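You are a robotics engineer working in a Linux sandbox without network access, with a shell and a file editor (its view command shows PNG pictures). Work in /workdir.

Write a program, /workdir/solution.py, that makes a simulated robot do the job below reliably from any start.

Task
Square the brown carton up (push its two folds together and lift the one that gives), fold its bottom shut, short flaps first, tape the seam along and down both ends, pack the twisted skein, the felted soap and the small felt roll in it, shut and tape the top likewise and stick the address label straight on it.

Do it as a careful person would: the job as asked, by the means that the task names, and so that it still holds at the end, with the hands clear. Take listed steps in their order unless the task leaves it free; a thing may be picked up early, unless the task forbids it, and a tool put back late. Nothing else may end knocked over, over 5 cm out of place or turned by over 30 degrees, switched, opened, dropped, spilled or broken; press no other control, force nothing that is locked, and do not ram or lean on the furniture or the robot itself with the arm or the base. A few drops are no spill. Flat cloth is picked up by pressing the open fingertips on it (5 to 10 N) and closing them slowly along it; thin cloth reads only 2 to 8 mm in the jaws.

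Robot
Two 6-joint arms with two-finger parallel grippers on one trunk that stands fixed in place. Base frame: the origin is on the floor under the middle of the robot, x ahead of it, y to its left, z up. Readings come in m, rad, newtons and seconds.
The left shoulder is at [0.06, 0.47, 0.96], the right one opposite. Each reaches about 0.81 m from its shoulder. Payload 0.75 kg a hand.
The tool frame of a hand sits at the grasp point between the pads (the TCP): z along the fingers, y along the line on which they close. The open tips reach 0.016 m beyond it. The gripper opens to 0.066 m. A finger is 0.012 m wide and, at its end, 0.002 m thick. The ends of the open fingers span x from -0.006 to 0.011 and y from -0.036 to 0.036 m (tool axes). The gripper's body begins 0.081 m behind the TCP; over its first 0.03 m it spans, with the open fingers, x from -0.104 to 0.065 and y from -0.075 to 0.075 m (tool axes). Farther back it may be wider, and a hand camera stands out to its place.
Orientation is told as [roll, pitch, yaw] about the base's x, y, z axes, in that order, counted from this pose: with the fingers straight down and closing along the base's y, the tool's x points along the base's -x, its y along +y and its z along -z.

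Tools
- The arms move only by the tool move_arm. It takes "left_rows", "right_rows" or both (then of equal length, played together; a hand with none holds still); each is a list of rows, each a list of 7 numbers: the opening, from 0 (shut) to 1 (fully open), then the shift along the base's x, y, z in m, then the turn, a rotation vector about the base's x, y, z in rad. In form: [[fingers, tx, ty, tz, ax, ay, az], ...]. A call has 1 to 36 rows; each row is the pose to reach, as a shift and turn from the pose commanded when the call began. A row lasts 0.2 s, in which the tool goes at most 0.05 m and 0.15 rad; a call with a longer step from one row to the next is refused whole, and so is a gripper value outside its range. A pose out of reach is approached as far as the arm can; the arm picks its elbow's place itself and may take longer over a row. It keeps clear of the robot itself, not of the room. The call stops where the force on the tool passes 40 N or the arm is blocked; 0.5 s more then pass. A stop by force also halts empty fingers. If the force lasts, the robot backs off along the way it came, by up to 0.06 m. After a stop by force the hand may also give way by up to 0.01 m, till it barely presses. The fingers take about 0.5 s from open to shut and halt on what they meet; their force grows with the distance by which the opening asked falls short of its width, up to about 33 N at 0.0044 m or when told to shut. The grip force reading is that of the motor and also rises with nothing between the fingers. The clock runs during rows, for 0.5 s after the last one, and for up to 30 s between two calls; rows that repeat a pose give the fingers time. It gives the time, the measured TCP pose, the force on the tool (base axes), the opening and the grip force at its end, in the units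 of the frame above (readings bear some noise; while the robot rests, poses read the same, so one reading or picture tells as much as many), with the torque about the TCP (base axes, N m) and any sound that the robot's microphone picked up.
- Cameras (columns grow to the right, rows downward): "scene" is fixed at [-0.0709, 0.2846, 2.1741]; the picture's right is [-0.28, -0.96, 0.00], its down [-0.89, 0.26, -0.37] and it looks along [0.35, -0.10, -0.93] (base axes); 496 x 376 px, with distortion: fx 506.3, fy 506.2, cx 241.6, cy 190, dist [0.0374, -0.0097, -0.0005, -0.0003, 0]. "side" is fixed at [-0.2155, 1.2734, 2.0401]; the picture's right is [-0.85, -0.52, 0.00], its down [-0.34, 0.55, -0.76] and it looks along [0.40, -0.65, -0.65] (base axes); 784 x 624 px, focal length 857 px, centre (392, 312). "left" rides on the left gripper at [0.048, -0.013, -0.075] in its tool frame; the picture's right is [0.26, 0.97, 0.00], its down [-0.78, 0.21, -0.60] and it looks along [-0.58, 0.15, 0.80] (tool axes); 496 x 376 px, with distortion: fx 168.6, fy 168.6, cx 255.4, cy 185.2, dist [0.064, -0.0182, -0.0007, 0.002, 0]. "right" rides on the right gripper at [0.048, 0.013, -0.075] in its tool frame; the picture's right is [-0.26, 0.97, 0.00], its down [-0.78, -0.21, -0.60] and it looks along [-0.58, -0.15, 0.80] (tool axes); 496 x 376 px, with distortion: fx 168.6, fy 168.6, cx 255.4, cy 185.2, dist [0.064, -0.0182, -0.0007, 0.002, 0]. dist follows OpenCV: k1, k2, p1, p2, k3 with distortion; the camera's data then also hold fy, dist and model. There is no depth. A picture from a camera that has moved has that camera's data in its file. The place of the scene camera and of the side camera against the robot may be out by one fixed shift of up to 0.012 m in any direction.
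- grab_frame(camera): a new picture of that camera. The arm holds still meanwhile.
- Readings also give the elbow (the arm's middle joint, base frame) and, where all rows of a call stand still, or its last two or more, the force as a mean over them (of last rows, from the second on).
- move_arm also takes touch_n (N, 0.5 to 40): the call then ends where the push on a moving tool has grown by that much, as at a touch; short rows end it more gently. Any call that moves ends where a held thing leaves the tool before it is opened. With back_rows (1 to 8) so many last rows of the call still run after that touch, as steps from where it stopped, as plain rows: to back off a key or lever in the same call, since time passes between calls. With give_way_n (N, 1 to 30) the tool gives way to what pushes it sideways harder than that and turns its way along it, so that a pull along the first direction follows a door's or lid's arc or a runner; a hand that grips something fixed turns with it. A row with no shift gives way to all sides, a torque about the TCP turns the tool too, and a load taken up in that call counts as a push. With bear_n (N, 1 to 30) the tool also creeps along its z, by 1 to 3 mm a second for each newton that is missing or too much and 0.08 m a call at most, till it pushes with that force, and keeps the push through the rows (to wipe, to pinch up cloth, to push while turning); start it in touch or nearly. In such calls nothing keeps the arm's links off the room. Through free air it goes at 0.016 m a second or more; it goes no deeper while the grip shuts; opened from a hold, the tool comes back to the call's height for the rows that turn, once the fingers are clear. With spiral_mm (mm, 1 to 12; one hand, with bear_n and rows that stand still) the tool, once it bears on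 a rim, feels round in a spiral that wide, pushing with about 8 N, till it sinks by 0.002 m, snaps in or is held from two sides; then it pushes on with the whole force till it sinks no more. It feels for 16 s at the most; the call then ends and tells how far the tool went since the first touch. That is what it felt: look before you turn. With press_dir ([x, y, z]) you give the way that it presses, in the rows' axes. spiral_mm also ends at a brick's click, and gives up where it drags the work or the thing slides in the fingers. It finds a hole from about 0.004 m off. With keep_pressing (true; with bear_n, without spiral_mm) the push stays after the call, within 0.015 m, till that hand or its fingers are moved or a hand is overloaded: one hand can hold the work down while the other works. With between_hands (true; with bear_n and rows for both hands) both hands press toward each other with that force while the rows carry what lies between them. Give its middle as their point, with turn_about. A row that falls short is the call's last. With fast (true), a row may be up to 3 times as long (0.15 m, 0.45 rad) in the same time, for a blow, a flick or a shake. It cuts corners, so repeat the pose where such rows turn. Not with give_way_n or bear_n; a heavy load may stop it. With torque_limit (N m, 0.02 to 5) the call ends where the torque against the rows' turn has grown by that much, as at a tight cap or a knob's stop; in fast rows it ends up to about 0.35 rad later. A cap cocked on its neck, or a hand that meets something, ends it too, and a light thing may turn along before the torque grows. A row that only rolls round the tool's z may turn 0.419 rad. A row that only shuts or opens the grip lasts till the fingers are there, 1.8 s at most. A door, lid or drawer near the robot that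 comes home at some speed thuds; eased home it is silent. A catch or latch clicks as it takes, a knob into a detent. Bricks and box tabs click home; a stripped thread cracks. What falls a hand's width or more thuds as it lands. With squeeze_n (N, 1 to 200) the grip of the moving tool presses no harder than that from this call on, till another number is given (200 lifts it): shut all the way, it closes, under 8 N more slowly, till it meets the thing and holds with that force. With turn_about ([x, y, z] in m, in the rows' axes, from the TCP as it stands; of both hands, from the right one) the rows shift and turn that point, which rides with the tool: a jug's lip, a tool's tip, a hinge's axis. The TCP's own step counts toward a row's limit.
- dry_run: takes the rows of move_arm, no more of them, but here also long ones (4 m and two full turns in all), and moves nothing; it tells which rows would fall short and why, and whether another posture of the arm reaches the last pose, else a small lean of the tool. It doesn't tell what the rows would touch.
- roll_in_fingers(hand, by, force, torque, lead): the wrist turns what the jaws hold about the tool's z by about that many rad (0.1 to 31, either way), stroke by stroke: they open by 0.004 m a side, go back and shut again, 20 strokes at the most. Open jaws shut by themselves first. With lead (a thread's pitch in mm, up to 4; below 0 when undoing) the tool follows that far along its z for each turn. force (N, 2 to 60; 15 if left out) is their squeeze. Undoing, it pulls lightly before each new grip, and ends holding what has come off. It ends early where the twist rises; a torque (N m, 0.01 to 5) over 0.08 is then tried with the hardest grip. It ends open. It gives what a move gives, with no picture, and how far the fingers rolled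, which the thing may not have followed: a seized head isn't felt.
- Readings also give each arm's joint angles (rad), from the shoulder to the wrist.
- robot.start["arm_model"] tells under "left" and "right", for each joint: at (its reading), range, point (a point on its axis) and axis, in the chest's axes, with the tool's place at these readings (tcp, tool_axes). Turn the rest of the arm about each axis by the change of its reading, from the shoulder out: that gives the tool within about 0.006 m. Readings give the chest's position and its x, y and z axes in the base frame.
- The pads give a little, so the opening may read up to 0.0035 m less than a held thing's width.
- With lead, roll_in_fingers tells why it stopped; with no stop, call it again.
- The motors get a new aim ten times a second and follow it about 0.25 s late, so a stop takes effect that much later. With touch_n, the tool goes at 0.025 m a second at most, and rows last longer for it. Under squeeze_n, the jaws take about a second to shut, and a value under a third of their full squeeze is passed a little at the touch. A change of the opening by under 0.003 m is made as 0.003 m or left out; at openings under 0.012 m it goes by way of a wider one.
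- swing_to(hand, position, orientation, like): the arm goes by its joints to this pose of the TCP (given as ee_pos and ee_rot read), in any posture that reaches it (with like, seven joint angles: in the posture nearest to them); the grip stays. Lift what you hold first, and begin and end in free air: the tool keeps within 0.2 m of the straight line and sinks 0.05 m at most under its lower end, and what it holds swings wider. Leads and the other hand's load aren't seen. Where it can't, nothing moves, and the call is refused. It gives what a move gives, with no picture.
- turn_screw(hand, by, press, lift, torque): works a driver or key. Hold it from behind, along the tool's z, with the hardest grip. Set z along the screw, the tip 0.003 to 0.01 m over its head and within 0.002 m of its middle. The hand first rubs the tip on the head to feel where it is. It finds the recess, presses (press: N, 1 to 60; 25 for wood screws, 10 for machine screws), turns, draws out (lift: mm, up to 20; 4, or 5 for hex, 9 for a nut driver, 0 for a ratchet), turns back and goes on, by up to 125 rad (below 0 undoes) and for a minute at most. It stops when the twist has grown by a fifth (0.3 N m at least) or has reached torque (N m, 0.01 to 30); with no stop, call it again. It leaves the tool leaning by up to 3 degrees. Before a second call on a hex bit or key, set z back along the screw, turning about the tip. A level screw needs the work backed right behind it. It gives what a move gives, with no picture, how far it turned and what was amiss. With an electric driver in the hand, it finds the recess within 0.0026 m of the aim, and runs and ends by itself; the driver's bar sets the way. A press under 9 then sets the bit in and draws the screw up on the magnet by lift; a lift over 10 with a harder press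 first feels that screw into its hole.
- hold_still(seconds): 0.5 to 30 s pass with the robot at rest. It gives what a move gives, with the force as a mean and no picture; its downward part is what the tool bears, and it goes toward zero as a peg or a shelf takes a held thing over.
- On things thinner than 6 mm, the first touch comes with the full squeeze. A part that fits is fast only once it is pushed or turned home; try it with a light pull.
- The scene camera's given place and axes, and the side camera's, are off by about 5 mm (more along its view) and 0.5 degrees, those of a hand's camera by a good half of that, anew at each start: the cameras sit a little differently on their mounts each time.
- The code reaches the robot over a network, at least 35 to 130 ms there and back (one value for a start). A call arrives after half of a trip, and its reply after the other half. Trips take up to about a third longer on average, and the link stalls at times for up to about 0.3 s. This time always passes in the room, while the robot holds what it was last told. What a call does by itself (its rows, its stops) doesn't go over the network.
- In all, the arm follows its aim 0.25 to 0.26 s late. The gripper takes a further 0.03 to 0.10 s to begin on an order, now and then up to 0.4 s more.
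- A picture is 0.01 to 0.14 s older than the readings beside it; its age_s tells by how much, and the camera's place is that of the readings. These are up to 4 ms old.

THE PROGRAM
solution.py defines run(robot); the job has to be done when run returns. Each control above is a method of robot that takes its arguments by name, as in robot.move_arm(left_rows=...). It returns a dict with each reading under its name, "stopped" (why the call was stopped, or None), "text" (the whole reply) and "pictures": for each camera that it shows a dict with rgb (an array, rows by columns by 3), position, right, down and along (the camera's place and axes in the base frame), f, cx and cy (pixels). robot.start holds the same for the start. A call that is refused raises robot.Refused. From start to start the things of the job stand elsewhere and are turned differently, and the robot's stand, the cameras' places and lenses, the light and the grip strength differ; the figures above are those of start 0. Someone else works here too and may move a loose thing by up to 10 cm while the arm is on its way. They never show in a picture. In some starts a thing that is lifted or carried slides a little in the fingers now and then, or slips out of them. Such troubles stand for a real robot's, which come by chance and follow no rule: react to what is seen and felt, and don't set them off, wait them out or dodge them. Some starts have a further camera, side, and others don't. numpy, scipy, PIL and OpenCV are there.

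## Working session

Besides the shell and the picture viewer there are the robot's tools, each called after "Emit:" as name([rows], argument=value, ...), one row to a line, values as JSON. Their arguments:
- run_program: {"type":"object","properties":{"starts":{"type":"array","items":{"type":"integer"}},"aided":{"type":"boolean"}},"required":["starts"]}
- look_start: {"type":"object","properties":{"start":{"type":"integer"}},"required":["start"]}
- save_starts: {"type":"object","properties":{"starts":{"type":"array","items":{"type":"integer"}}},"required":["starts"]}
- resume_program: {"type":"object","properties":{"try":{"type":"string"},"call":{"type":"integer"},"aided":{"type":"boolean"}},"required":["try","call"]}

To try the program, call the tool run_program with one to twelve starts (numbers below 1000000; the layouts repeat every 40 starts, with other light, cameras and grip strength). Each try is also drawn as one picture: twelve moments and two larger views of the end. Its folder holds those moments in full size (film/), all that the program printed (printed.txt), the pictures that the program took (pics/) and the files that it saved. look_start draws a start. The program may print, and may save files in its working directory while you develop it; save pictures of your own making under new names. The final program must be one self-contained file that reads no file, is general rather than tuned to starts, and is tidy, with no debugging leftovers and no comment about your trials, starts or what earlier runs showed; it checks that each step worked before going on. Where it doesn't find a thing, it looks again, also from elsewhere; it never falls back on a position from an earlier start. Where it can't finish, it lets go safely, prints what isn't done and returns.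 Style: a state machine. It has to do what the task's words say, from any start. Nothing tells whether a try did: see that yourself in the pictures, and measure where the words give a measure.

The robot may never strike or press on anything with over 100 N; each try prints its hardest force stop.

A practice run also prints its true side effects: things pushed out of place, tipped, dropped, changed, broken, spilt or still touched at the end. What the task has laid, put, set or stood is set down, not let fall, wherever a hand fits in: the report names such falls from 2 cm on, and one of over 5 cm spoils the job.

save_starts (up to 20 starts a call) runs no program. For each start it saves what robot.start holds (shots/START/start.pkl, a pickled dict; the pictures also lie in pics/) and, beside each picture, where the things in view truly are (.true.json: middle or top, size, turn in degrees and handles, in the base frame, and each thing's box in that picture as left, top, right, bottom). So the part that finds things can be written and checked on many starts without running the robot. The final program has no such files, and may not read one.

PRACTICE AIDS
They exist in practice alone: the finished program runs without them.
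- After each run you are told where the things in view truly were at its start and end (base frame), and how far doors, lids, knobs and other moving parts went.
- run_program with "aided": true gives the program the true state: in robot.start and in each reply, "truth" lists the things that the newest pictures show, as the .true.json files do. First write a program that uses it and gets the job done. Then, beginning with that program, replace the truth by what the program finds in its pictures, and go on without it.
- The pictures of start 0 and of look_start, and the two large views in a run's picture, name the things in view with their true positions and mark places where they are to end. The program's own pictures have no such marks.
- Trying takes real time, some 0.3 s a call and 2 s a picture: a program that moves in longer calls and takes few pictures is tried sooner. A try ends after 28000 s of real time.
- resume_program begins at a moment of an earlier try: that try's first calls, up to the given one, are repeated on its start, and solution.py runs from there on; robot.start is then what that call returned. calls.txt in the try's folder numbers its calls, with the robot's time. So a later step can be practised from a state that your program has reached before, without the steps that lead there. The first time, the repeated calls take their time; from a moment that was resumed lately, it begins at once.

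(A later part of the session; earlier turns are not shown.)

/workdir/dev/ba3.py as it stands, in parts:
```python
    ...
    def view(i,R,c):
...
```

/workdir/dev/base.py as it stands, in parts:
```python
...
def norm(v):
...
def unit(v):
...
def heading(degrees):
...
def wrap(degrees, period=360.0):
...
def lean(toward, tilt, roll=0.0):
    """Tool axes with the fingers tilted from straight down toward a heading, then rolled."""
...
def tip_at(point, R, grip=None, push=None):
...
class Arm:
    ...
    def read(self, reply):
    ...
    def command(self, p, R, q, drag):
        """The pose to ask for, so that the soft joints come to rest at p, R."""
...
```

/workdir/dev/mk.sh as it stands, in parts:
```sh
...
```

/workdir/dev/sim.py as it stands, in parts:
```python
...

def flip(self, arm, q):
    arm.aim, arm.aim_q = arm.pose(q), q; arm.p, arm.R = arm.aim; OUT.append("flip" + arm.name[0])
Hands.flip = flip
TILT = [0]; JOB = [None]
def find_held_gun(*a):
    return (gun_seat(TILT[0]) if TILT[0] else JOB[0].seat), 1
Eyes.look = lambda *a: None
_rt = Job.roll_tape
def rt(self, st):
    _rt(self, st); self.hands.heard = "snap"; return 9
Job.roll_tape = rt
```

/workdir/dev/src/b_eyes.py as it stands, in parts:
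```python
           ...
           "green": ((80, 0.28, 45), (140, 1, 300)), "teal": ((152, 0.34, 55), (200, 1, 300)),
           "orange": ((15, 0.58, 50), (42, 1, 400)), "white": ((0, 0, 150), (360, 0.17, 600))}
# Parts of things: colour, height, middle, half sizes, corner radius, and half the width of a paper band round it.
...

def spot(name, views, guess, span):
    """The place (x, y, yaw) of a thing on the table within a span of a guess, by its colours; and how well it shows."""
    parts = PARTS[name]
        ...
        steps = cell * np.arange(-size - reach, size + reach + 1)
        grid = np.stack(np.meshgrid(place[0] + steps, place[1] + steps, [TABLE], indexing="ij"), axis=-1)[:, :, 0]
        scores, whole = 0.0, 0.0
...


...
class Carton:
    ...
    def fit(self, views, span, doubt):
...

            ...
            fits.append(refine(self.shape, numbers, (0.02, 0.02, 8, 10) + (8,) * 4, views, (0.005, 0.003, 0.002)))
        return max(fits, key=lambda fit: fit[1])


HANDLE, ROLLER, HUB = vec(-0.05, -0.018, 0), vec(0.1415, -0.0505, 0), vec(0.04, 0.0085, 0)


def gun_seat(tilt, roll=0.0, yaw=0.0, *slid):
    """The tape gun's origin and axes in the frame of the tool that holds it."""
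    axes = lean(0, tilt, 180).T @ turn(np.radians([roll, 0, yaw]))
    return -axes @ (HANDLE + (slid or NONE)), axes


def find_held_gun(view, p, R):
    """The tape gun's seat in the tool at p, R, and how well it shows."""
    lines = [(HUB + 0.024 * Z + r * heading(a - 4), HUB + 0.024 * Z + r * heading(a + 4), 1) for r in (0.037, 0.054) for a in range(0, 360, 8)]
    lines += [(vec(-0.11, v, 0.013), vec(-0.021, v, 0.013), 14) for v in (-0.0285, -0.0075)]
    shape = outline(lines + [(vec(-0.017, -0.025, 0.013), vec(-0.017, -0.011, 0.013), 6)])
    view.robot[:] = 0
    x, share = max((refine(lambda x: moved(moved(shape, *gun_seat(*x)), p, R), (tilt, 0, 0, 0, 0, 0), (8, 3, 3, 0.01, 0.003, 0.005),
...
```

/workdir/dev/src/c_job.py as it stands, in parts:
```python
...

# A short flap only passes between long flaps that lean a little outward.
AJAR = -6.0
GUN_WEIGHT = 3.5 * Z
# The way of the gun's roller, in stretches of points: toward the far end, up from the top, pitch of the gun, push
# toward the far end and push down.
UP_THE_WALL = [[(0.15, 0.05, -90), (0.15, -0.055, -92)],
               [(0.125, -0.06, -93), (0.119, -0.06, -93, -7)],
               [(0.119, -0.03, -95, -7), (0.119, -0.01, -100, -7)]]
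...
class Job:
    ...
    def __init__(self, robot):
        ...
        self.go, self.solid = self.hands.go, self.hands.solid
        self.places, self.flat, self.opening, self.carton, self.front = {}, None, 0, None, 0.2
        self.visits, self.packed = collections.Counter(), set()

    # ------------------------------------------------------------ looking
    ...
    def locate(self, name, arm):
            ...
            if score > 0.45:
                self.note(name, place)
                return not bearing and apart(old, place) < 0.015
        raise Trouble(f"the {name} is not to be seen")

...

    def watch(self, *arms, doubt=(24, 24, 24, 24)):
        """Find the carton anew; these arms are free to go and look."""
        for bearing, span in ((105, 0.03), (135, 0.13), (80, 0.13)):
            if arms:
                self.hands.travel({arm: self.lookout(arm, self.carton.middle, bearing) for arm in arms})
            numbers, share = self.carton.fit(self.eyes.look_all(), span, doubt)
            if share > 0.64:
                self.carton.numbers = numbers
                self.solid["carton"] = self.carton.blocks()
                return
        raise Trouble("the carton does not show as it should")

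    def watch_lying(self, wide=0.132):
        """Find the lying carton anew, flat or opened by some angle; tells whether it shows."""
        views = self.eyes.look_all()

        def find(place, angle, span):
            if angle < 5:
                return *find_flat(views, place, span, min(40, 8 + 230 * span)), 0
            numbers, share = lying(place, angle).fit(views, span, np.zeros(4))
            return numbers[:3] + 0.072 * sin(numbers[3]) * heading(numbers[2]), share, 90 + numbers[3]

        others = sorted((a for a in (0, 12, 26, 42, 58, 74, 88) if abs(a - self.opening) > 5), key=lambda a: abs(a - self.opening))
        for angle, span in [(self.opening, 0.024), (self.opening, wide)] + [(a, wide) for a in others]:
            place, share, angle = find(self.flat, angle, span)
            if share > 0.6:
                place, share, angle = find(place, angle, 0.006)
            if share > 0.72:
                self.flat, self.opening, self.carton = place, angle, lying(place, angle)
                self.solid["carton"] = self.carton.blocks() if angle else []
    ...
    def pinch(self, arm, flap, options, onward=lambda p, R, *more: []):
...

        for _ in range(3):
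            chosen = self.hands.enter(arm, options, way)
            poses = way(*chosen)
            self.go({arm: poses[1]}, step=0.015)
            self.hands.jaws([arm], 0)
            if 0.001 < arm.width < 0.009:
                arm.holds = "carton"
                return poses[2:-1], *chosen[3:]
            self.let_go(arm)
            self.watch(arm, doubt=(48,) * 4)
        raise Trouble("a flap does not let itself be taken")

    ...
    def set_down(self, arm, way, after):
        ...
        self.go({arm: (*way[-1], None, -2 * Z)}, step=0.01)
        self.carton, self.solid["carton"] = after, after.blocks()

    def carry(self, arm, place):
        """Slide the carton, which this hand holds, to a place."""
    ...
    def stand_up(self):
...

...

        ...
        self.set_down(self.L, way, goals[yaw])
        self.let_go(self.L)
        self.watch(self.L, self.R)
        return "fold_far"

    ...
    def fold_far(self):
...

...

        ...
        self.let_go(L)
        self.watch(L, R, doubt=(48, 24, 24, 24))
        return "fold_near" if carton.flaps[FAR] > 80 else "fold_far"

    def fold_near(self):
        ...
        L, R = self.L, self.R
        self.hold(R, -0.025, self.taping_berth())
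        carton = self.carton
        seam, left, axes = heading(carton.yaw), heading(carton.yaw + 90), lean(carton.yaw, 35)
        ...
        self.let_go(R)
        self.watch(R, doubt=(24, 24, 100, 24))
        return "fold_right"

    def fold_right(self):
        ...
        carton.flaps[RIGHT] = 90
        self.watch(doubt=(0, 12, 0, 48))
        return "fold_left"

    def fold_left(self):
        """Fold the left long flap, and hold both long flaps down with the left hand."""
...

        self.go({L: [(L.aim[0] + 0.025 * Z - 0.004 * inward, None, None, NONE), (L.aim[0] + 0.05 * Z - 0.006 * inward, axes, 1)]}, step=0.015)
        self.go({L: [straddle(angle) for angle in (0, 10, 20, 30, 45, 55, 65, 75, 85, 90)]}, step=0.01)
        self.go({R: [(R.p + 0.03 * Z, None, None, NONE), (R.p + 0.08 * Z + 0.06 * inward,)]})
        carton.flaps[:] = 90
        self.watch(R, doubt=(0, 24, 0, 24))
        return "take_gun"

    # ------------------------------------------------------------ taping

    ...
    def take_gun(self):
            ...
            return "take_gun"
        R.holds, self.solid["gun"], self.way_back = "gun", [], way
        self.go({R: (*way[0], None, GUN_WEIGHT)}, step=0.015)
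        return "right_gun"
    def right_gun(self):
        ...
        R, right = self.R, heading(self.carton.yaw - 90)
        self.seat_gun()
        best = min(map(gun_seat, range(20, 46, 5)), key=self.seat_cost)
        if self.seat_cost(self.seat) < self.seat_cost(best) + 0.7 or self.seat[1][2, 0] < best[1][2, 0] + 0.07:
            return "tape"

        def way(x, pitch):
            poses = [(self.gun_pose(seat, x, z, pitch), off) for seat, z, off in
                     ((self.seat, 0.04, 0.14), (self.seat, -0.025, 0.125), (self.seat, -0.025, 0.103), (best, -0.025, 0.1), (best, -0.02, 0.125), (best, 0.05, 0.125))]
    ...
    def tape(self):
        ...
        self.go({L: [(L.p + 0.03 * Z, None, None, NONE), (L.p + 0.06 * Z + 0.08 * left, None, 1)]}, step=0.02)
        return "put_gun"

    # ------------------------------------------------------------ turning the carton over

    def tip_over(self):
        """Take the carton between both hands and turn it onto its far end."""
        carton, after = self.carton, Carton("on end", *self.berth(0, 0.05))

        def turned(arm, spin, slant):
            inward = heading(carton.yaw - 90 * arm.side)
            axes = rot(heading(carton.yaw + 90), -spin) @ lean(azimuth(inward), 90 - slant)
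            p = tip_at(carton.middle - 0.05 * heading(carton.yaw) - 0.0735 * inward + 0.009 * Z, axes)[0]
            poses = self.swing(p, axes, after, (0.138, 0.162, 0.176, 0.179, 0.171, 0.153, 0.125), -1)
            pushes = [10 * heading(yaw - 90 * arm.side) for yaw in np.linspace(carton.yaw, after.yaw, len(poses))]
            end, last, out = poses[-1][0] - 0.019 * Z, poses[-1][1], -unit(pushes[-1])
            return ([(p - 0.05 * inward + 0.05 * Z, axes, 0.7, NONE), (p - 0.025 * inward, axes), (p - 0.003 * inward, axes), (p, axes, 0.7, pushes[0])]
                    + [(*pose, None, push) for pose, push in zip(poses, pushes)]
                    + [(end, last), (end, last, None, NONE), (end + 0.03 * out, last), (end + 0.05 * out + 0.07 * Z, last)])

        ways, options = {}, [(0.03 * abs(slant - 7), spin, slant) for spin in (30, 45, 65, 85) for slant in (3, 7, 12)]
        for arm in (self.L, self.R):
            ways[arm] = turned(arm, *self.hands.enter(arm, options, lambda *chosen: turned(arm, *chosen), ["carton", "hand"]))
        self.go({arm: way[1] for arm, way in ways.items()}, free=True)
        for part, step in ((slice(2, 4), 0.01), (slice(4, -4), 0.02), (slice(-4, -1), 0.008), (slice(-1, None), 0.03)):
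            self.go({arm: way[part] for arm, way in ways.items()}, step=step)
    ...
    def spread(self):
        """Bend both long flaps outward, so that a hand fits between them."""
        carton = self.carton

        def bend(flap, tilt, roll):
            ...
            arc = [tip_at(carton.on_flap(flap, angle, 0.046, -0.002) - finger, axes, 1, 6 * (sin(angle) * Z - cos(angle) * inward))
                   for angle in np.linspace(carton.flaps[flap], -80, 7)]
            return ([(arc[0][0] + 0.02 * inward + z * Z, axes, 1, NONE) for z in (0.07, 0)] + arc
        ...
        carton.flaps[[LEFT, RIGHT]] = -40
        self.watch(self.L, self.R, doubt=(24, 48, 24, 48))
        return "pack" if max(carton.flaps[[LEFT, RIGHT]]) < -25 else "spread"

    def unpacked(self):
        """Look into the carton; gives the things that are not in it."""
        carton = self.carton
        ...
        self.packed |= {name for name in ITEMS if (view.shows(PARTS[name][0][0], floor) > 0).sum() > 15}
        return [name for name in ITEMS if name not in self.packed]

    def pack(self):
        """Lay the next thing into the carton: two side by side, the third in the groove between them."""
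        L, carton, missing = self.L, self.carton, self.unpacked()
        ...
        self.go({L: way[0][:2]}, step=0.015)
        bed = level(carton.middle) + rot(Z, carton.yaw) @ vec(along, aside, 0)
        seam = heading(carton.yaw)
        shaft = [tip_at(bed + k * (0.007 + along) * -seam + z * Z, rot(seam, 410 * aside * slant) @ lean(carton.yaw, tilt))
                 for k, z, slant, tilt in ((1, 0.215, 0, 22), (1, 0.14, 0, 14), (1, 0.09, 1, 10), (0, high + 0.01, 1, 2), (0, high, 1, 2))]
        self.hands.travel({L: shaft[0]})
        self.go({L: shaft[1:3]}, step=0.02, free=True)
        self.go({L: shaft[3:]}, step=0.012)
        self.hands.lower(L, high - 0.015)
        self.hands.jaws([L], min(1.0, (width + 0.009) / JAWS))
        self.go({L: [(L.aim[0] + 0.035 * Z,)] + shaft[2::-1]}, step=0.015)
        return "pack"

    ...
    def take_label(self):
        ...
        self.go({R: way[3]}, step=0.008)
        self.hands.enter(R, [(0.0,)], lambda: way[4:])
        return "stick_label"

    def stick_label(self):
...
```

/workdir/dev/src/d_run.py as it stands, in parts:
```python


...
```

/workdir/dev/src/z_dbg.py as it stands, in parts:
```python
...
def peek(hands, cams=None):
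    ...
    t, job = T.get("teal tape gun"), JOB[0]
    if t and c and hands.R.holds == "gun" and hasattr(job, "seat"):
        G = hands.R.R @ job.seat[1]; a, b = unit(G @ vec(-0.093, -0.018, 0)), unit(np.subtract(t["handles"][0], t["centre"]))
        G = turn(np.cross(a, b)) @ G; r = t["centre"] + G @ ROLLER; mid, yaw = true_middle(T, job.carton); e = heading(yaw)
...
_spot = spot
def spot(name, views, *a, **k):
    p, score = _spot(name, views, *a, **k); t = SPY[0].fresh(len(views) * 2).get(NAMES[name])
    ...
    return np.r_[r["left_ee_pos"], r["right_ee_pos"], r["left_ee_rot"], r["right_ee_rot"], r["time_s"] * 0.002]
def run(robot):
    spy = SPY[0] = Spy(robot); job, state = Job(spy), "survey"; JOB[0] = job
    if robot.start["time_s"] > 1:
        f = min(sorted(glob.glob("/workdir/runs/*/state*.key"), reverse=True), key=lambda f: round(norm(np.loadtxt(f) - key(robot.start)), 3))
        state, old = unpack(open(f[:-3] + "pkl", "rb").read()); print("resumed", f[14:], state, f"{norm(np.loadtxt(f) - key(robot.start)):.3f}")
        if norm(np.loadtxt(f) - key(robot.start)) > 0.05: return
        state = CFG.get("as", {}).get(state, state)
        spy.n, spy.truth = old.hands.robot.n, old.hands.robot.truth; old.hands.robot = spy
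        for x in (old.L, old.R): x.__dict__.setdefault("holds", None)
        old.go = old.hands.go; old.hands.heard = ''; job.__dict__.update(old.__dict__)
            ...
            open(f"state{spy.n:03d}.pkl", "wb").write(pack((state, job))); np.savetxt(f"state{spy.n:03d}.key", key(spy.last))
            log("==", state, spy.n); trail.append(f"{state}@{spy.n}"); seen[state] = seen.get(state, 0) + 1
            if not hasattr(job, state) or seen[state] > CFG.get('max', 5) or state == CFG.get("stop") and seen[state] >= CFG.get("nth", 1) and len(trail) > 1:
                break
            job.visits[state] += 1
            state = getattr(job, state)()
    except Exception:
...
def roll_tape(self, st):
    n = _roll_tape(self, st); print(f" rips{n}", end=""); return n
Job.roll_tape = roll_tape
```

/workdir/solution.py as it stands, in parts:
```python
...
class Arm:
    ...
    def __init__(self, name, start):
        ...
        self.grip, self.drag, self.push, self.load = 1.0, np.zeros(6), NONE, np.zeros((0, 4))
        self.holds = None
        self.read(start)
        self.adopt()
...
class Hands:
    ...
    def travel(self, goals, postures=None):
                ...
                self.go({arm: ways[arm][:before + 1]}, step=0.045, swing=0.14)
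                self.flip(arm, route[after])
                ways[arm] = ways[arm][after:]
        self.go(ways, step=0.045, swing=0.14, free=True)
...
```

View /workdir/tmp/a.png

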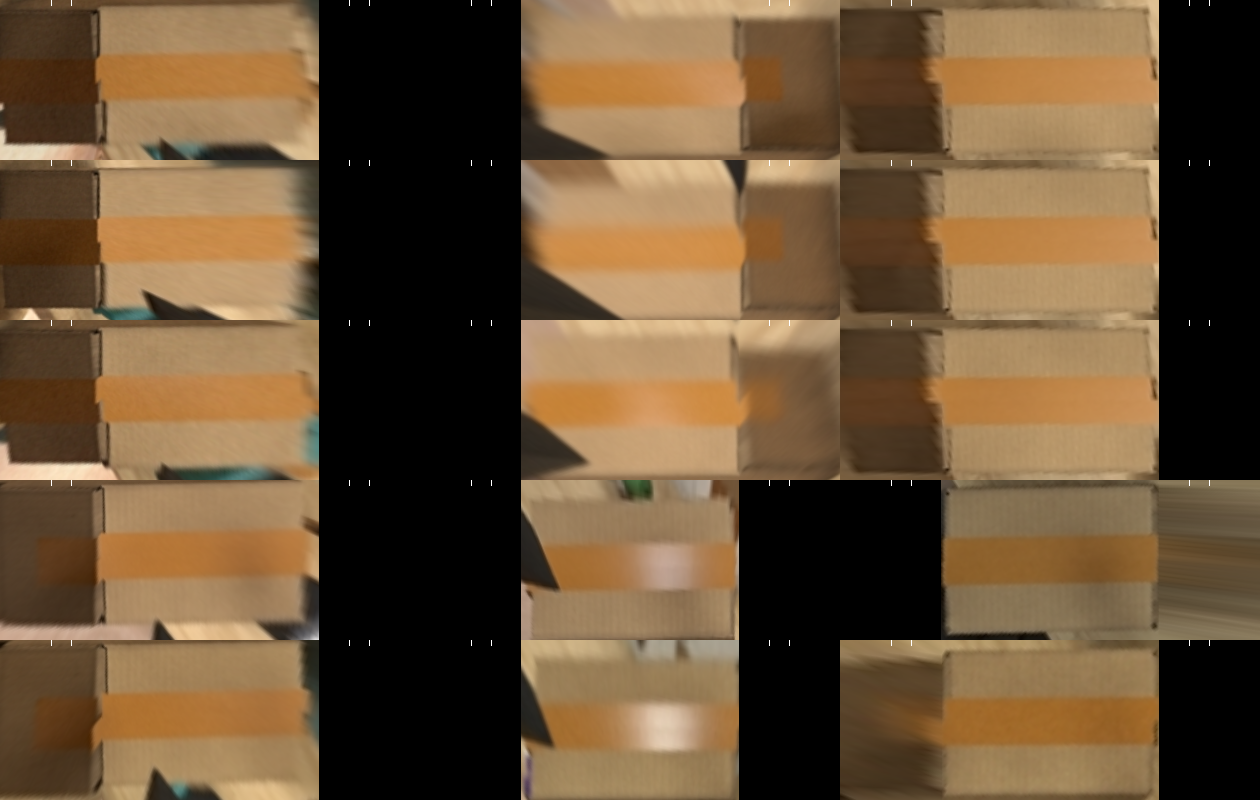

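```bash
cd /workdir; cp -r dev/src tmp/src_096; python3 - <<'E'
import re
def sub(path, pairs):
    s = open(path).read()
    for a, b in pairs:
        assert s.count(a) == 1, (s.count(a), a)
        s = s.replace(a, b)
    open(path, 'w').write(s)
open('dev/ed.py', 'w').write('''def sub(name, *pairs):
    path = "/workdir/dev/src/" + {"a": "a_base.py", "b": "b_eyes.py", "c": "c_job.py", "d": "d_run.py", "z": "z_dbg.py"}[name]
    s = open(path).read()
    for a, b in zip(pairs[::2], pairs[1::2]):
        if "…" in a:
            x, y = a.split("…"); assert s.count(x) == 1, (s.count(x), x); i = s.index(x); j = s.index(y, i + len(x)) + len(y); s = s[:i] + b + s[j:]
        else:
            assert s.count(a) == 1, (s.count(a), a); s = s.replace(a, b)
    open(path, "w").write(s)
''')
exec(open('dev/ed.py').read())
sub("a",
'''    def flip(self, arm, q):…            raise Stopped(reply["stopped"])
''', '''    def flip(self, arm, q):
        """Rows cannot lead the wrist through its straight position, but a swing by the joints can. Tells whether it did."""
        p, R = arm.command(*arm.pose(q), q)
        try:
            reply = self.robot.swing_to(hand=arm.name, position=p.tolist(), like=np.insert(q - arm.offset, 2, 0.0).tolist(),
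                                        orientation=Rotation.from_matrix(R @ DOWN).as_euler("xyz").tolist())
        except self.robot.Refused:
            return False
        self.note(reply)
        arm.aim, arm.aim_q, arm.cmd = arm.pose(q), q, (p, R)
        if reply["stopped"]:
            arm.halt([arm.cmd] * 2, True)
            raise Stopped(reply["stopped"])
        return True

    def flip_aside(self, arm):
        """Bend the wrist the other way high up on the arm's own side."""
        before = np.r_[arm.ik(vec(0.4, 0.4 * arm.side, 1.2), lean(0, 50))[0][:3], 0, 0.3 * np.sign(arm.aim_q[4]), 0]
        self.travel({arm: arm.pose(before)}, {arm: before})
        if not self.flip(arm, before * vec(1, 1, 1, 1, -1, 1)):
            raise Stopped(f"the {arm.name} wrist does not swing over")
''',
'''                self.flip(arm, route[after])
''', '''                if not self.flip(arm, route[after]):
                    self.flip_aside(arm)
                    return self.travel(goals, {**(postures or {}), arm: q})
''',
'''        self.holds = None
''', '''        self.holds, self.way_back = None, None
''')

sub("b",
'''        return max(fits, key=lambda fit: fit[1])


HANDLE''', '''        return max(fits, key=lambda fit: fit[1])

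    def tape_shown(self, views):
        """From one end wall over the seam to the other: how much more orange the middle is than the card beside it."""
        end, axes = LONG / 2 + 0.004, rot(Z, self.yaw)
        spots = [(vec(x, 0, 0), Z) for x in np.linspace(-0.09, 0.09, 7)] + [(vec(k * end, 0, -z), k * X) for k in (1, -1) for z in (0.016, 0.03)]

        def contrast(view, point, normal):
            pixels = view.project(self.top + (point + np.outer((-0.008, 0, 0.008, -0.055, -0.045, 0.045, 0.055), Y)) @ axes.T)
            clear, orange = view.clear(pixels), view.at(view.log, pixels) @ vec(1, 0, -1)
            if unit(view.position - self.top - axes @ point) @ axes @ normal < 0.1 or not (clear[1] and clear[3:].any()):
                return -math.inf
            return np.median(orange[:3]) - np.median(orange[3:][clear[3:]])

        return np.array([max(contrast(view, *place) for view in views) for place in spots])


HANDLE''',
'''def spot(name, views, guess, span):
    """The place (x, y, yaw) of a thing on the table within a span of a guess, by its colours; and how well it shows."""''',
'''def spot(name, views, guess, span, base=TABLE):
    """The place (x, y, yaw) of a thing within a span of a guess, by its colours; and how well it shows."""''',
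'''place[1] + steps, [TABLE], indexing''', '''place[1] + steps, [base], indexing''',
'''           "orange": ((15, 0.58, 50), (42, 1, 400)), "white"''', '''           "white"''')

sub("c",
'''UP_THE_WALL = [[(0.15, 0.05, -90), (0.15, -0.055, -92)],
               [(0.125, -0.06, -93), (0.119, -0.06, -93, -7)],''',
'''UP_THE_WALL = [[(0.15, 0.05, -90), (0.15, -0.065, -92)],
               [(0.125, -0.07, -93), (0.119, -0.07, -93, -7)],''',
'''        self.visits, self.packed = collections.Counter(), set()
''', '''        self.visits, self.packed, self.taped, self.labelled = collections.Counter(), set(), set(), False
        self.maybe, self.seat, self.label_grip = [], None, None

    def step(self, state):
        """Run one state and name the next."""
        self.visits[state] += 1
        if self.visits[state] > TRIES:
            return "give_up"
        try:
            return getattr(self, state)()
        except (Trouble, self.hands.robot.Refused) as trouble:
            print(f"{state}: {trouble}")
            return "done" if state == "give_up" else "recover"

    def next_step(self):
        """The step that the squared carton, as it was last seen, is ready for."""
        pose, (far, left, _, right) = self.carton.pose, self.carton.flaps
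        if pose in ("lying", "on end"):
            return "stand_up" if pose == "lying" else "set_upright"
        if pose in self.taped:
            return "tip_over" if pose == "bottom up" else "press_label" if self.label_on_top() is not None else "take_label"
        if self.to_pack:
            return "pick" if max(left, right) < -25 else "spread"
        if min(left, right) > HALF_SHUT:
            return "check_tape" if min(left, right) > 72 else "fold_left"
        if not -14 < left < 3:
            return "spread" if left > 0 else "gather"
        return "fold_near" if far > SHUT or right > HALF_SHUT else "fold_far"

    @property
    def to_pack(self):
        return [name for name in ITEMS if name not in self.packed and self.carton.pose == "upright"]

    # ------------------------------------------------------------ mishaps

    def put_back(self, arm):
        """Set the thing in this hand down where it was taken."""
        name, way = arm.holds, [pose[:2] for pose in arm.way_back]
        if name == "gun":
            way = [(p - axes @ (self.seat[0] + self.seat[1] @ HANDLE), axes) for p, axes in way]
        self.hands.enter(arm, [(0.0,)], lambda: way)
        self.go({arm: [way[1], (way[2][0] + 0.002 * Z, None, None, 0.3 * GUN_WEIGHT * (name == "gun"))]}, step=0.009)
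        self.hands.jaws([arm], 1, NONE)
        self.note(name, self.homes.pop(name))
        self.go({arm: way[0]})

    def free_hands(self):
        """Set down what the hands hold, but for the label, and back them off. What has slipped out is sought below."""
        for arm in (self.R, self.L):
            if arm.holds in self.homes and arm.width < 0.012:
                self.places[arm.holds], arm.holds = level(arm.p, self.places[arm.holds][2]), None
            if arm.holds == "carton":
                self.hands.lower(arm, 0.06 * (arm.width > 0.001))
            if arm.holds in (None, "carton"):
                self.let_go(arm)
            self.go({arm: (arm.aim[0] + np.clip(1.1 - arm.p[2], 0.0, 0.12) * Z, None, None, NONE)}, step=0.015)
            if arm.holds in self.homes:
                self.put_back(arm)

    def recover(self):
        self.free_hands()
        return "survey" if not self.carton else "inspect_lying" if self.carton.pose == "lying" and not self.maybe else "inspect"

    def give_up(self):
        steps = {"square the carton up": self.opening > 72, "shut and tape its bottom": "bottom up" in self.taped,
                 **{f"pack the {name}": name in self.packed for name in ITEMS},
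                 "shut and tape its top": "upright" in self.taped, "stick the label on straight": self.labelled}
        print("Not done:", ", ".join(step for step, done in steps.items() if not done))
        self.free_hands()
        return "done"
''',
'''        self.places, self.flat, self.opening, self.carton, self.front = {}, None, 0, None, 0.2''',
'''        self.places, self.homes, self.flat, self.opening, self.carton, self.front = {}, {}, None, 0, None, 0.2''',
'''# A short flap only passes between long flaps that lean a little outward.
AJAR = -6.0
''', '''TRIES = 12
# Angles of flaps from upright, inward. A short flap only passes between long flaps that are ajar.
AJAR, HALF_SHUT, SHUT = -6.0, 25.0, 80.0
''',
'''    def watch(self, *arms, doubt=(24, 24, 24, 24)):…        raise Trouble("the carton does not show as it should")
''', '''    def watch(self, *arms, doubt=(24, 24, 24, 24)):
        """Find the carton anew, in the pose that it may be in that shows best; these arms are free to go and look."""
        for bearing, span, least in ((105, 0.03, 0.72), (135, 0.13, 0.68), (80, 0.2, 0.6)):
            if arms:
                self.hands.travel({arm: self.lookout(arm, self.carton.middle, bearing) for arm in arms})
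            views = self.eyes.look_all()
            numbers, share, carton = max(((*carton.fit(views, span, doubt), carton) for carton in [self.carton] + self.maybe), key=lambda fit: fit[1])
            if share > least:
                carton.numbers = numbers
                self.carton, self.solid["carton"], self.maybe = carton, carton.blocks(), []
                return
        raise Trouble("the carton does not show as it should")

    def confirm(self):
        """Make sure that nobody has moved the carton while a hand was on its way."""
        views, old = self.eyes.look_all(), self.carton.numbers
        for span in (0.012, 0.13):
            numbers, share = self.carton.fit(views, span, np.zeros(4))
            if share > 0.7 and apart(numbers, old) > 0.015:
                self.carton.numbers = numbers
                raise Trouble("the carton has been moved")
            if share > 0.7:
                return

    def inspect(self, doubt=(96, 96, 96, 96)):
        """Look at the squared carton with the free hands, and name the step that it is ready for."""
        self.watch(*(arm for arm in (self.L, self.R) if not arm.holds), doubt=doubt)
        return self.next_step()
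''',
'''            self.note(name, place)
        return "make_room"''', '''            self.note(name, place)
        self.carton = lying(self.flat, 0)
        return "make_room"''',
'''        for _ in range(3):
            chosen = self.hands.enter(arm, options, way)…        raise Trouble("a flap does not let itself be taken")
''', '''        chosen = self.hands.enter(arm, options, way)
        poses = way(*chosen)
        self.confirm()
        self.go({arm: poses[1]}, step=0.015)
        self.hands.jaws([arm], 0)
        if not 0.001 < arm.width < 0.009:
            raise Trouble("no flap is between the fingers")
        arm.holds = "carton"
        return poses[2:-1], *chosen[3:]
''',
'''    def set_down(self, arm, way, after):…        self.carton, self.solid["carton"] = after, after.blocks()
''', '''    def expect(self, after):
        """The carton is about to be moved; till it is seen again, it may also be as it was."""
        self.carton, self.solid["carton"], self.maybe = after, after.blocks(), [self.carton]

    def set_down(self, arm, way, after):
        self.expect(after)
        self.go({arm: way[:-1]}, step=0.025)
        self.go({arm: (*way[-1], None, -2 * Z)}, step=0.01)
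''',
'''        self.let_go(self.L)
        self.watch(self.L, self.R)
        return "fold_far"''', '''        self.let_go(self.L)
        return self.inspect((24, 24, 24, 24))''',
'''        self.watch(L, R, doubt=(48, 24, 24, 24))
        return "fold_near" if carton.flaps[FAR] > 80 else "fold_far"''', '''        return self.inspect((48, 24, 24, 24))''',
'''        self.hold(R, -0.025, self.taping_berth())
''', '''        if self.carton.flaps[RIGHT] <= HALF_SHUT:
            self.hold(R, -0.025, self.taping_berth())
''',
'''        self.watch(R, doubt=(24, 24, 100, 24))
''', '''        self.watch(R, doubt=(0, 24, 0, 24))
        if norm(L.tip - carton.on_flap(NEAR, 100, 0.05) - 0.0585 * left) > 0.02:
            raise Trouble("the near flap has not gone down")
''',
'''        self.watch(doubt=(0, 12, 0, 48))
''', '''        self.watch(doubt=(0, 12, 0, 48))
        if carton.flaps[RIGHT] < SHUT - 5:
            raise Trouble("the right flap has not gone down")
''',
'''        self.go({L: [(L.aim[0] + 0.025 * Z - 0.004 * inward, None, None, NONE), (L.aim[0] + 0.05 * Z - 0.006 * inward, axes, 1)]}, step=0.015)
        self.go({L: [straddle(angle) for angle in (0, 10, 20, 30, 45, 55, 65, 75, 85, 90)]}, step=0.01)
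''', '''        way = [straddle(angle) for angle in (0, 10, 20, 30, 45, 55, 65, 75, 85, 90) if angle > min(carton.flaps[LEFT], 90) - 15]
        if carton.flaps[LEFT] > HALF_SHUT:
            self.hands.travel({L: (way[0][0] + 0.04 * Z, axes, 1)})
        else:
            self.go({L: [(L.aim[0] + 0.025 * Z - 0.004 * inward, None, None, NONE), (L.aim[0] + 0.05 * Z - 0.006 * inward, axes, 1)]}, step=0.015)
        self.go({L: way}, step=0.01)
''',
'''        self.watch(R, doubt=(0, 24, 0, 24))
        return "take_gun"''', '''        self.watch(R, doubt=(0, 24, 0, 24))
        if np.mean(carton.flaps[[LEFT, RIGHT]]) < SHUT - 5:
            raise Trouble("the long flaps have not gone down")
        return "take_gun"''',
'''        R.holds, self.solid["gun"], self.way_back = "gun", [], way
''', '''        self.taken(R, "gun", way)
''',
'''    def watch(self, *arms, doubt''', '''    def taken(self, arm, name, way):
        """Note that a hand has taken a thing by this way; one that had slipped out keeps its first place to return to."""
        arm.holds, self.solid[name] = name, []
        if name not in self.homes:
            self.homes[name], arm.way_back = self.places[name], way

    def watch(self, *arms, doubt''',
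'''        self.seat_gun()
        best = min(map(gun_seat…            return "tape"
''', '''        best = min(map(gun_seat, range(20, 46, 5)), key=self.seat_cost)
''',
'''        self.go({R: way(*self.hands.enter(R, options, way))}, step=0.012, swing=0.06)…        return "tip_over" if self.carton.pose == "bottom up" else "take_label"
''', '''        self.seat_gun()
        for _ in range(3):
            if self.seat_cost(self.seat) > self.seat_cost(best) + 0.7 and self.seat[1][2, 0] > best[1][2, 0] + 0.07:
                self.go({R: way(*self.hands.enter(R, options, way))}, step=0.012, swing=0.06)
                self.seat_gun()
        return "tape"
''',
'''        return "put_gun"

''', '''        return "put_gun"

    def put_gun(self):
        self.seat_gun()
        self.put_back(self.R)
        return "check_tape"

    def check_tape(self):
        """Look at the seam and at both end walls; where tape is missing, another strip is laid."""
        carton = self.carton
        self.watch(self.L, self.R, doubt=(0, 48, 0, 48))
        self.hands.travel({arm: self.lookout(arm, carton.top - 0.04 * Z, bearing, 33, 0.26) for arm, bearing in ((self.L, 125), (self.R, 62))})
        shown = carton.tape_shown(self.eyes.look_all())
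        if (shown[np.isfinite(shown)] < 0.15).any():
            return "fold_left"
        self.taped.add(carton.pose)
        carton.flaps[:] = 90
        return self.next_step()

''',
'''        self.go({arm: way[1] for arm, way in ways.items()}, free=True)
        for part, step in''', '''        self.confirm()
        self.go({arm: way[1] for arm, way in ways.items()}, free=True)
        self.expect(after)
        for part, step in''',
'''        self.carton, self.solid["carton"] = after, after.blocks()
        self.watch(self.L, self.R)
        return "set_upright"''', '''        return self.inspect((24, 24, 24, 24))''',
'''        self.watch(self.L, self.R)
        return "spread"''', '''        return self.inspect((24, 24, 24, 24))''',
'''        self.go({arm: way[1] for arm, way in ways.items()}, free=True)
        self.go({arm: way[2:-1]''', '''        self.confirm()
        self.go({arm: way[1] for arm, way in ways.items()}, free=True)
        self.go({arm: way[2:-1]''',
'''        """Bend both long flaps outward, so that a hand fits between them."""
        carton = self.carton
''', '''        """Bend both long flaps outward, so that a hand fits between them, or else a short flap."""
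        carton, limit = self.carton, -80 if self.to_pack else -20
''',
'''np.linspace(carton.flaps[flap], -80, 7)]''', '''np.linspace(carton.flaps[flap], limit, 7)]''',
'''        carton.flaps[[LEFT, RIGHT]] = -40…else "spread"
''', '''        carton.flaps[[LEFT, RIGHT]] = limit / 2
        return self.inspect((0, 48, 0, 48))
''',
'''    def unpacked(self):
        """Look into the carton; gives the things that are not in it."""''', '''    def look_inside(self):
        """Note which things lie in the carton."""''',
'''        return [name for name in ITEMS if name not in self.packed]

    def pack(self):…ITEMS[name]
''', '''
    def pick(self):
        """Take up the next thing that is not in the carton."""
        self.look_inside()
        if not self.to_pack:
            return self.inspect((24, 24, 24, 24))
        L, name = self.L, self.to_pack[0]
        width = SIZES[name][1]
''',
'''            return "pack"
        L.holds, self.solid[name] = name, []
''', '''            return "pick"
        self.taken(L, name, way)
''',
'''        bed = level(carton.middle) + rot(Z, carton.yaw) @ vec(along, aside, 0)
        seam = heading(carton.yaw)
''', '''        return "stow"

    def stow(self):
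        """Lay the thing into the carton: two go side by side, the third in the groove between them."""
        L, carton, name = self.L, self.carton, self.L.holds
        along, aside, high = ITEMS[name]
        bed, seam = level(carton.middle) + rot(Z, carton.yaw) @ vec(along, aside, 0), heading(carton.yaw)
''',
'''        self.hands.travel({L: shaft[0]})
''', '''        self.hands.travel({L: shaft[0]})
        self.confirm()
''',
'''min(1.0, (width + 0.009) / JAWS))''', '''min(1.0, (SIZES[name][1] + 0.009) / JAWS))''',
'''+ shaft[2::-1]}, step=0.015)
        return "pack"''', '''+ shaft[2::-1]}, step=0.015)
        return "pick"''',
'''        self.watch(self.L, self.R, doubt=(24, 48, 24, 48))
        return "fold_far" if carton.flaps[LEFT] > -14 else "gather"''', '''        return self.inspect((0, 48, 0, 48))''',
'''    def take_label(self):…        R = self.R
''', '''    def label_on_top(self):
        """The place of the label on the carton, if it lies there."""
        views = [self.eyes.look(arm) for arm in (self.L, self.R) if not arm.holds] + [self.eyes.look()]
        place, score = spot("label", views, self.carton.top, 0.06, self.carton.top[2] - PARTS["label"][0][1])
        return place if score > 0.5 and not self.R.holds else None

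    def take_label(self):
        """Pinch the label's free edge and peel it off the dispenser."""
        R = self.R
        if R.holds:
            return "stick_label"
''',
'''        self.hands.enter(R, [(0.0,)], lambda: way[4:])
        return "stick_label"
''', '''        return "stick_label"
''',
'''    def stick_label(self):…        return "done"
''', '''    def dab(self, point, tilt, roll):
        """The way of the left fingertips down onto a point of the carton's top and up again."""
        return [tip_at(point + z * Z, lean(self.carton.yaw - 90, tilt, roll), 0.6, push * Z) for z, push in ((0.025, 0), (0, -6), (0.025, 0))]

    def reach_top(self, point):
        options = [(0.02 * tilt, tilt, roll) for tilt in (15, 25, 35, 45) for roll in (0, 180)]
        return self.hands.enter(self.L, options, lambda *pose: self.dab(point, *pose))

    def stick_label(self):
        """Lay the label along the seam, and hold it down while the right fingers slide off it."""
        L, R, carton = self.L, self.R, self.carton
        toward, = self.hands.enter(R, [(0.0, carton.yaw + turned) for turned in (0, 180)], lambda toward: self.laying(toward, self.label_grip))
        ahead, left = heading(toward), heading(carton.yaw + 90)
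        self.hands.settle(R)
        self.confirm()
        self.go({R: self.laying(toward, self.label_grip)[1:]}, step=0.006)
        point = carton.top + 0.022 * ahead - 0.014 * left
        way = self.dab(point, *self.reach_top(point))
        self.go({L: way[1]}, step=0.005)
        self.hands.jaws([R], 0.15)
        self.go({R: (R.aim[0] - 0.04 * ahead,)}, step=0.004)
        self.go({R: (R.aim[0] - 0.02 * ahead - 0.08 * left + 0.05 * Z,), L: way[2]})
        return self.inspect(np.zeros(4))

    def press_label(self):
        """Press the label on all over, and see that it lies straight."""
        L, place = self.L, self.label_on_top()
        if place is not None:
            points = [level(place, self.carton.top[2]) + rot(Z, place[2]) @ vec(x, y, 0)
                      for x, y in ((-0.025, 0.02), (-0.025, -0.02), (0.025, -0.02), (0.025, 0.02))]
            pose = self.reach_top(points[0])
            self.go({L: [step for point in points for step in self.dab(point, *pose)]}, step=0.008)
        self.watch(L, self.R, doubt=np.zeros(4))
        place = self.label_on_top()
        if place is None:
            return "take_label"
        self.labelled = abs(wrap(place[2] - self.carton.yaw, 180)) < 8
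        return "done" if self.labelled else "give_up"
''')
open('dev/src/d_run.py', 'w').write('''

def run(robot):
    job, state = Job(robot), "survey"
    while state != "done":
        state = job.step(state)
''')
sub("z", '''            job.visits[state] += 1
            state = getattr(job, state)()''', '''            state = job.step(state)''',
'''        for x in (old.L, old.R): x.__dict__.setdefault("holds", None)''', '''        for x in (old.L, old.R): x.__dict__.setdefault("way_back", None)
        if "taped" not in old.__dict__: old.taped = set(CFG.get("taped", []))''',
'''def spot(name, views, *a, **k):''', '''_tape_shown = Carton.tape_shown
def tape_shown(self, views):
    r = _tape_shown(self, views); dump("tape", views, self.pose, self.numbers); (log if r.min() > 0.25 else say)("  tape", r.round(2)); return r
Carton.tape_shown = tape_shown
_init = Trouble.__init__
def init(self, *a):
    _init(self, *a); log("  TROUBLE", *a)
Trouble.__init__ = init
_watch = Job.watch
def watch(self, *a, **k):
    _watch(self, *a, **k); c = self.carton
    if len(a) < 2: log("  tips", *(((x.tip - c.top) @ rot(Z, c.yaw) * 1000).round() for x in (self.L, self.R) if x not in a))
Job.watch = watch
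def spot(name, views, *a, **k):''',
'''            log("==", state, spy.n); trail.append(f"{state}@{spy.n}")''', '''            log("==", state, spy.n); trail.append(f"{state.replace('fold_', '')}@{spy.n}")''',
'''    n = _roll_tape(self, st); print(f" rips{n}", end=""); return n''', '''    n = _roll_tape(self, st); log(f" rips{n}"); return n''',
'''hasattr(job, "seat")''', '''job.seat''')
E
dev/mk.sh '{"max":8}'; cat > tmp/t.py <<'E'
exec(open('/workdir/dev/faces.py').read().split('if __name__')[0])
np.set_printoptions(precision=2)
for f in glob.glob('runs/097_start0/tape*.pkl') + ['runs/096_start1/fit183.pkl', 'runs/094_start3/fit167.pkl', 'runs/094_start3/fit119.pkl']:
    views, T, more = load(f); c = Carton(more[0], 0, 0, 0); c.numbers = more[-1]; print(c.tape_shown(views))
E
python3 tmp/t.py
```

```text
[0.71 0.67 0.61 0.39 0.41 0.48 0.56 0.45 0.38 0.55 0.55]
[0.53 0.46 0.43 0.41 0.43 0.45 0.49 0.51 0.49 0.75 0.72]
[0.56 0.65 0.59 0.54 0.47 0.45 0.43 0.56 0.51 0.53 0.52]
[0.6  0.6  0.58 0.56 0.55 0.56 0.56 -inf -inf 0.48 0.43]
[0.63 0.65 0.66 0.67 0.66 0.63 0.65 -inf -inf 0.57 0.5 ]
[-0.02 -0.02  0.07  0.1   0.11  0.03  0.01  -inf  -inf -0.04  0.01]
```

```bash
cd /workdir; sed -i 's/np.isfinite(shown)\] < 0.15/np.isfinite(shown)] < 0.22/' dev/src/c_job.py; dev/mk.sh '{"max":7}'
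```

```text
(no output)
```

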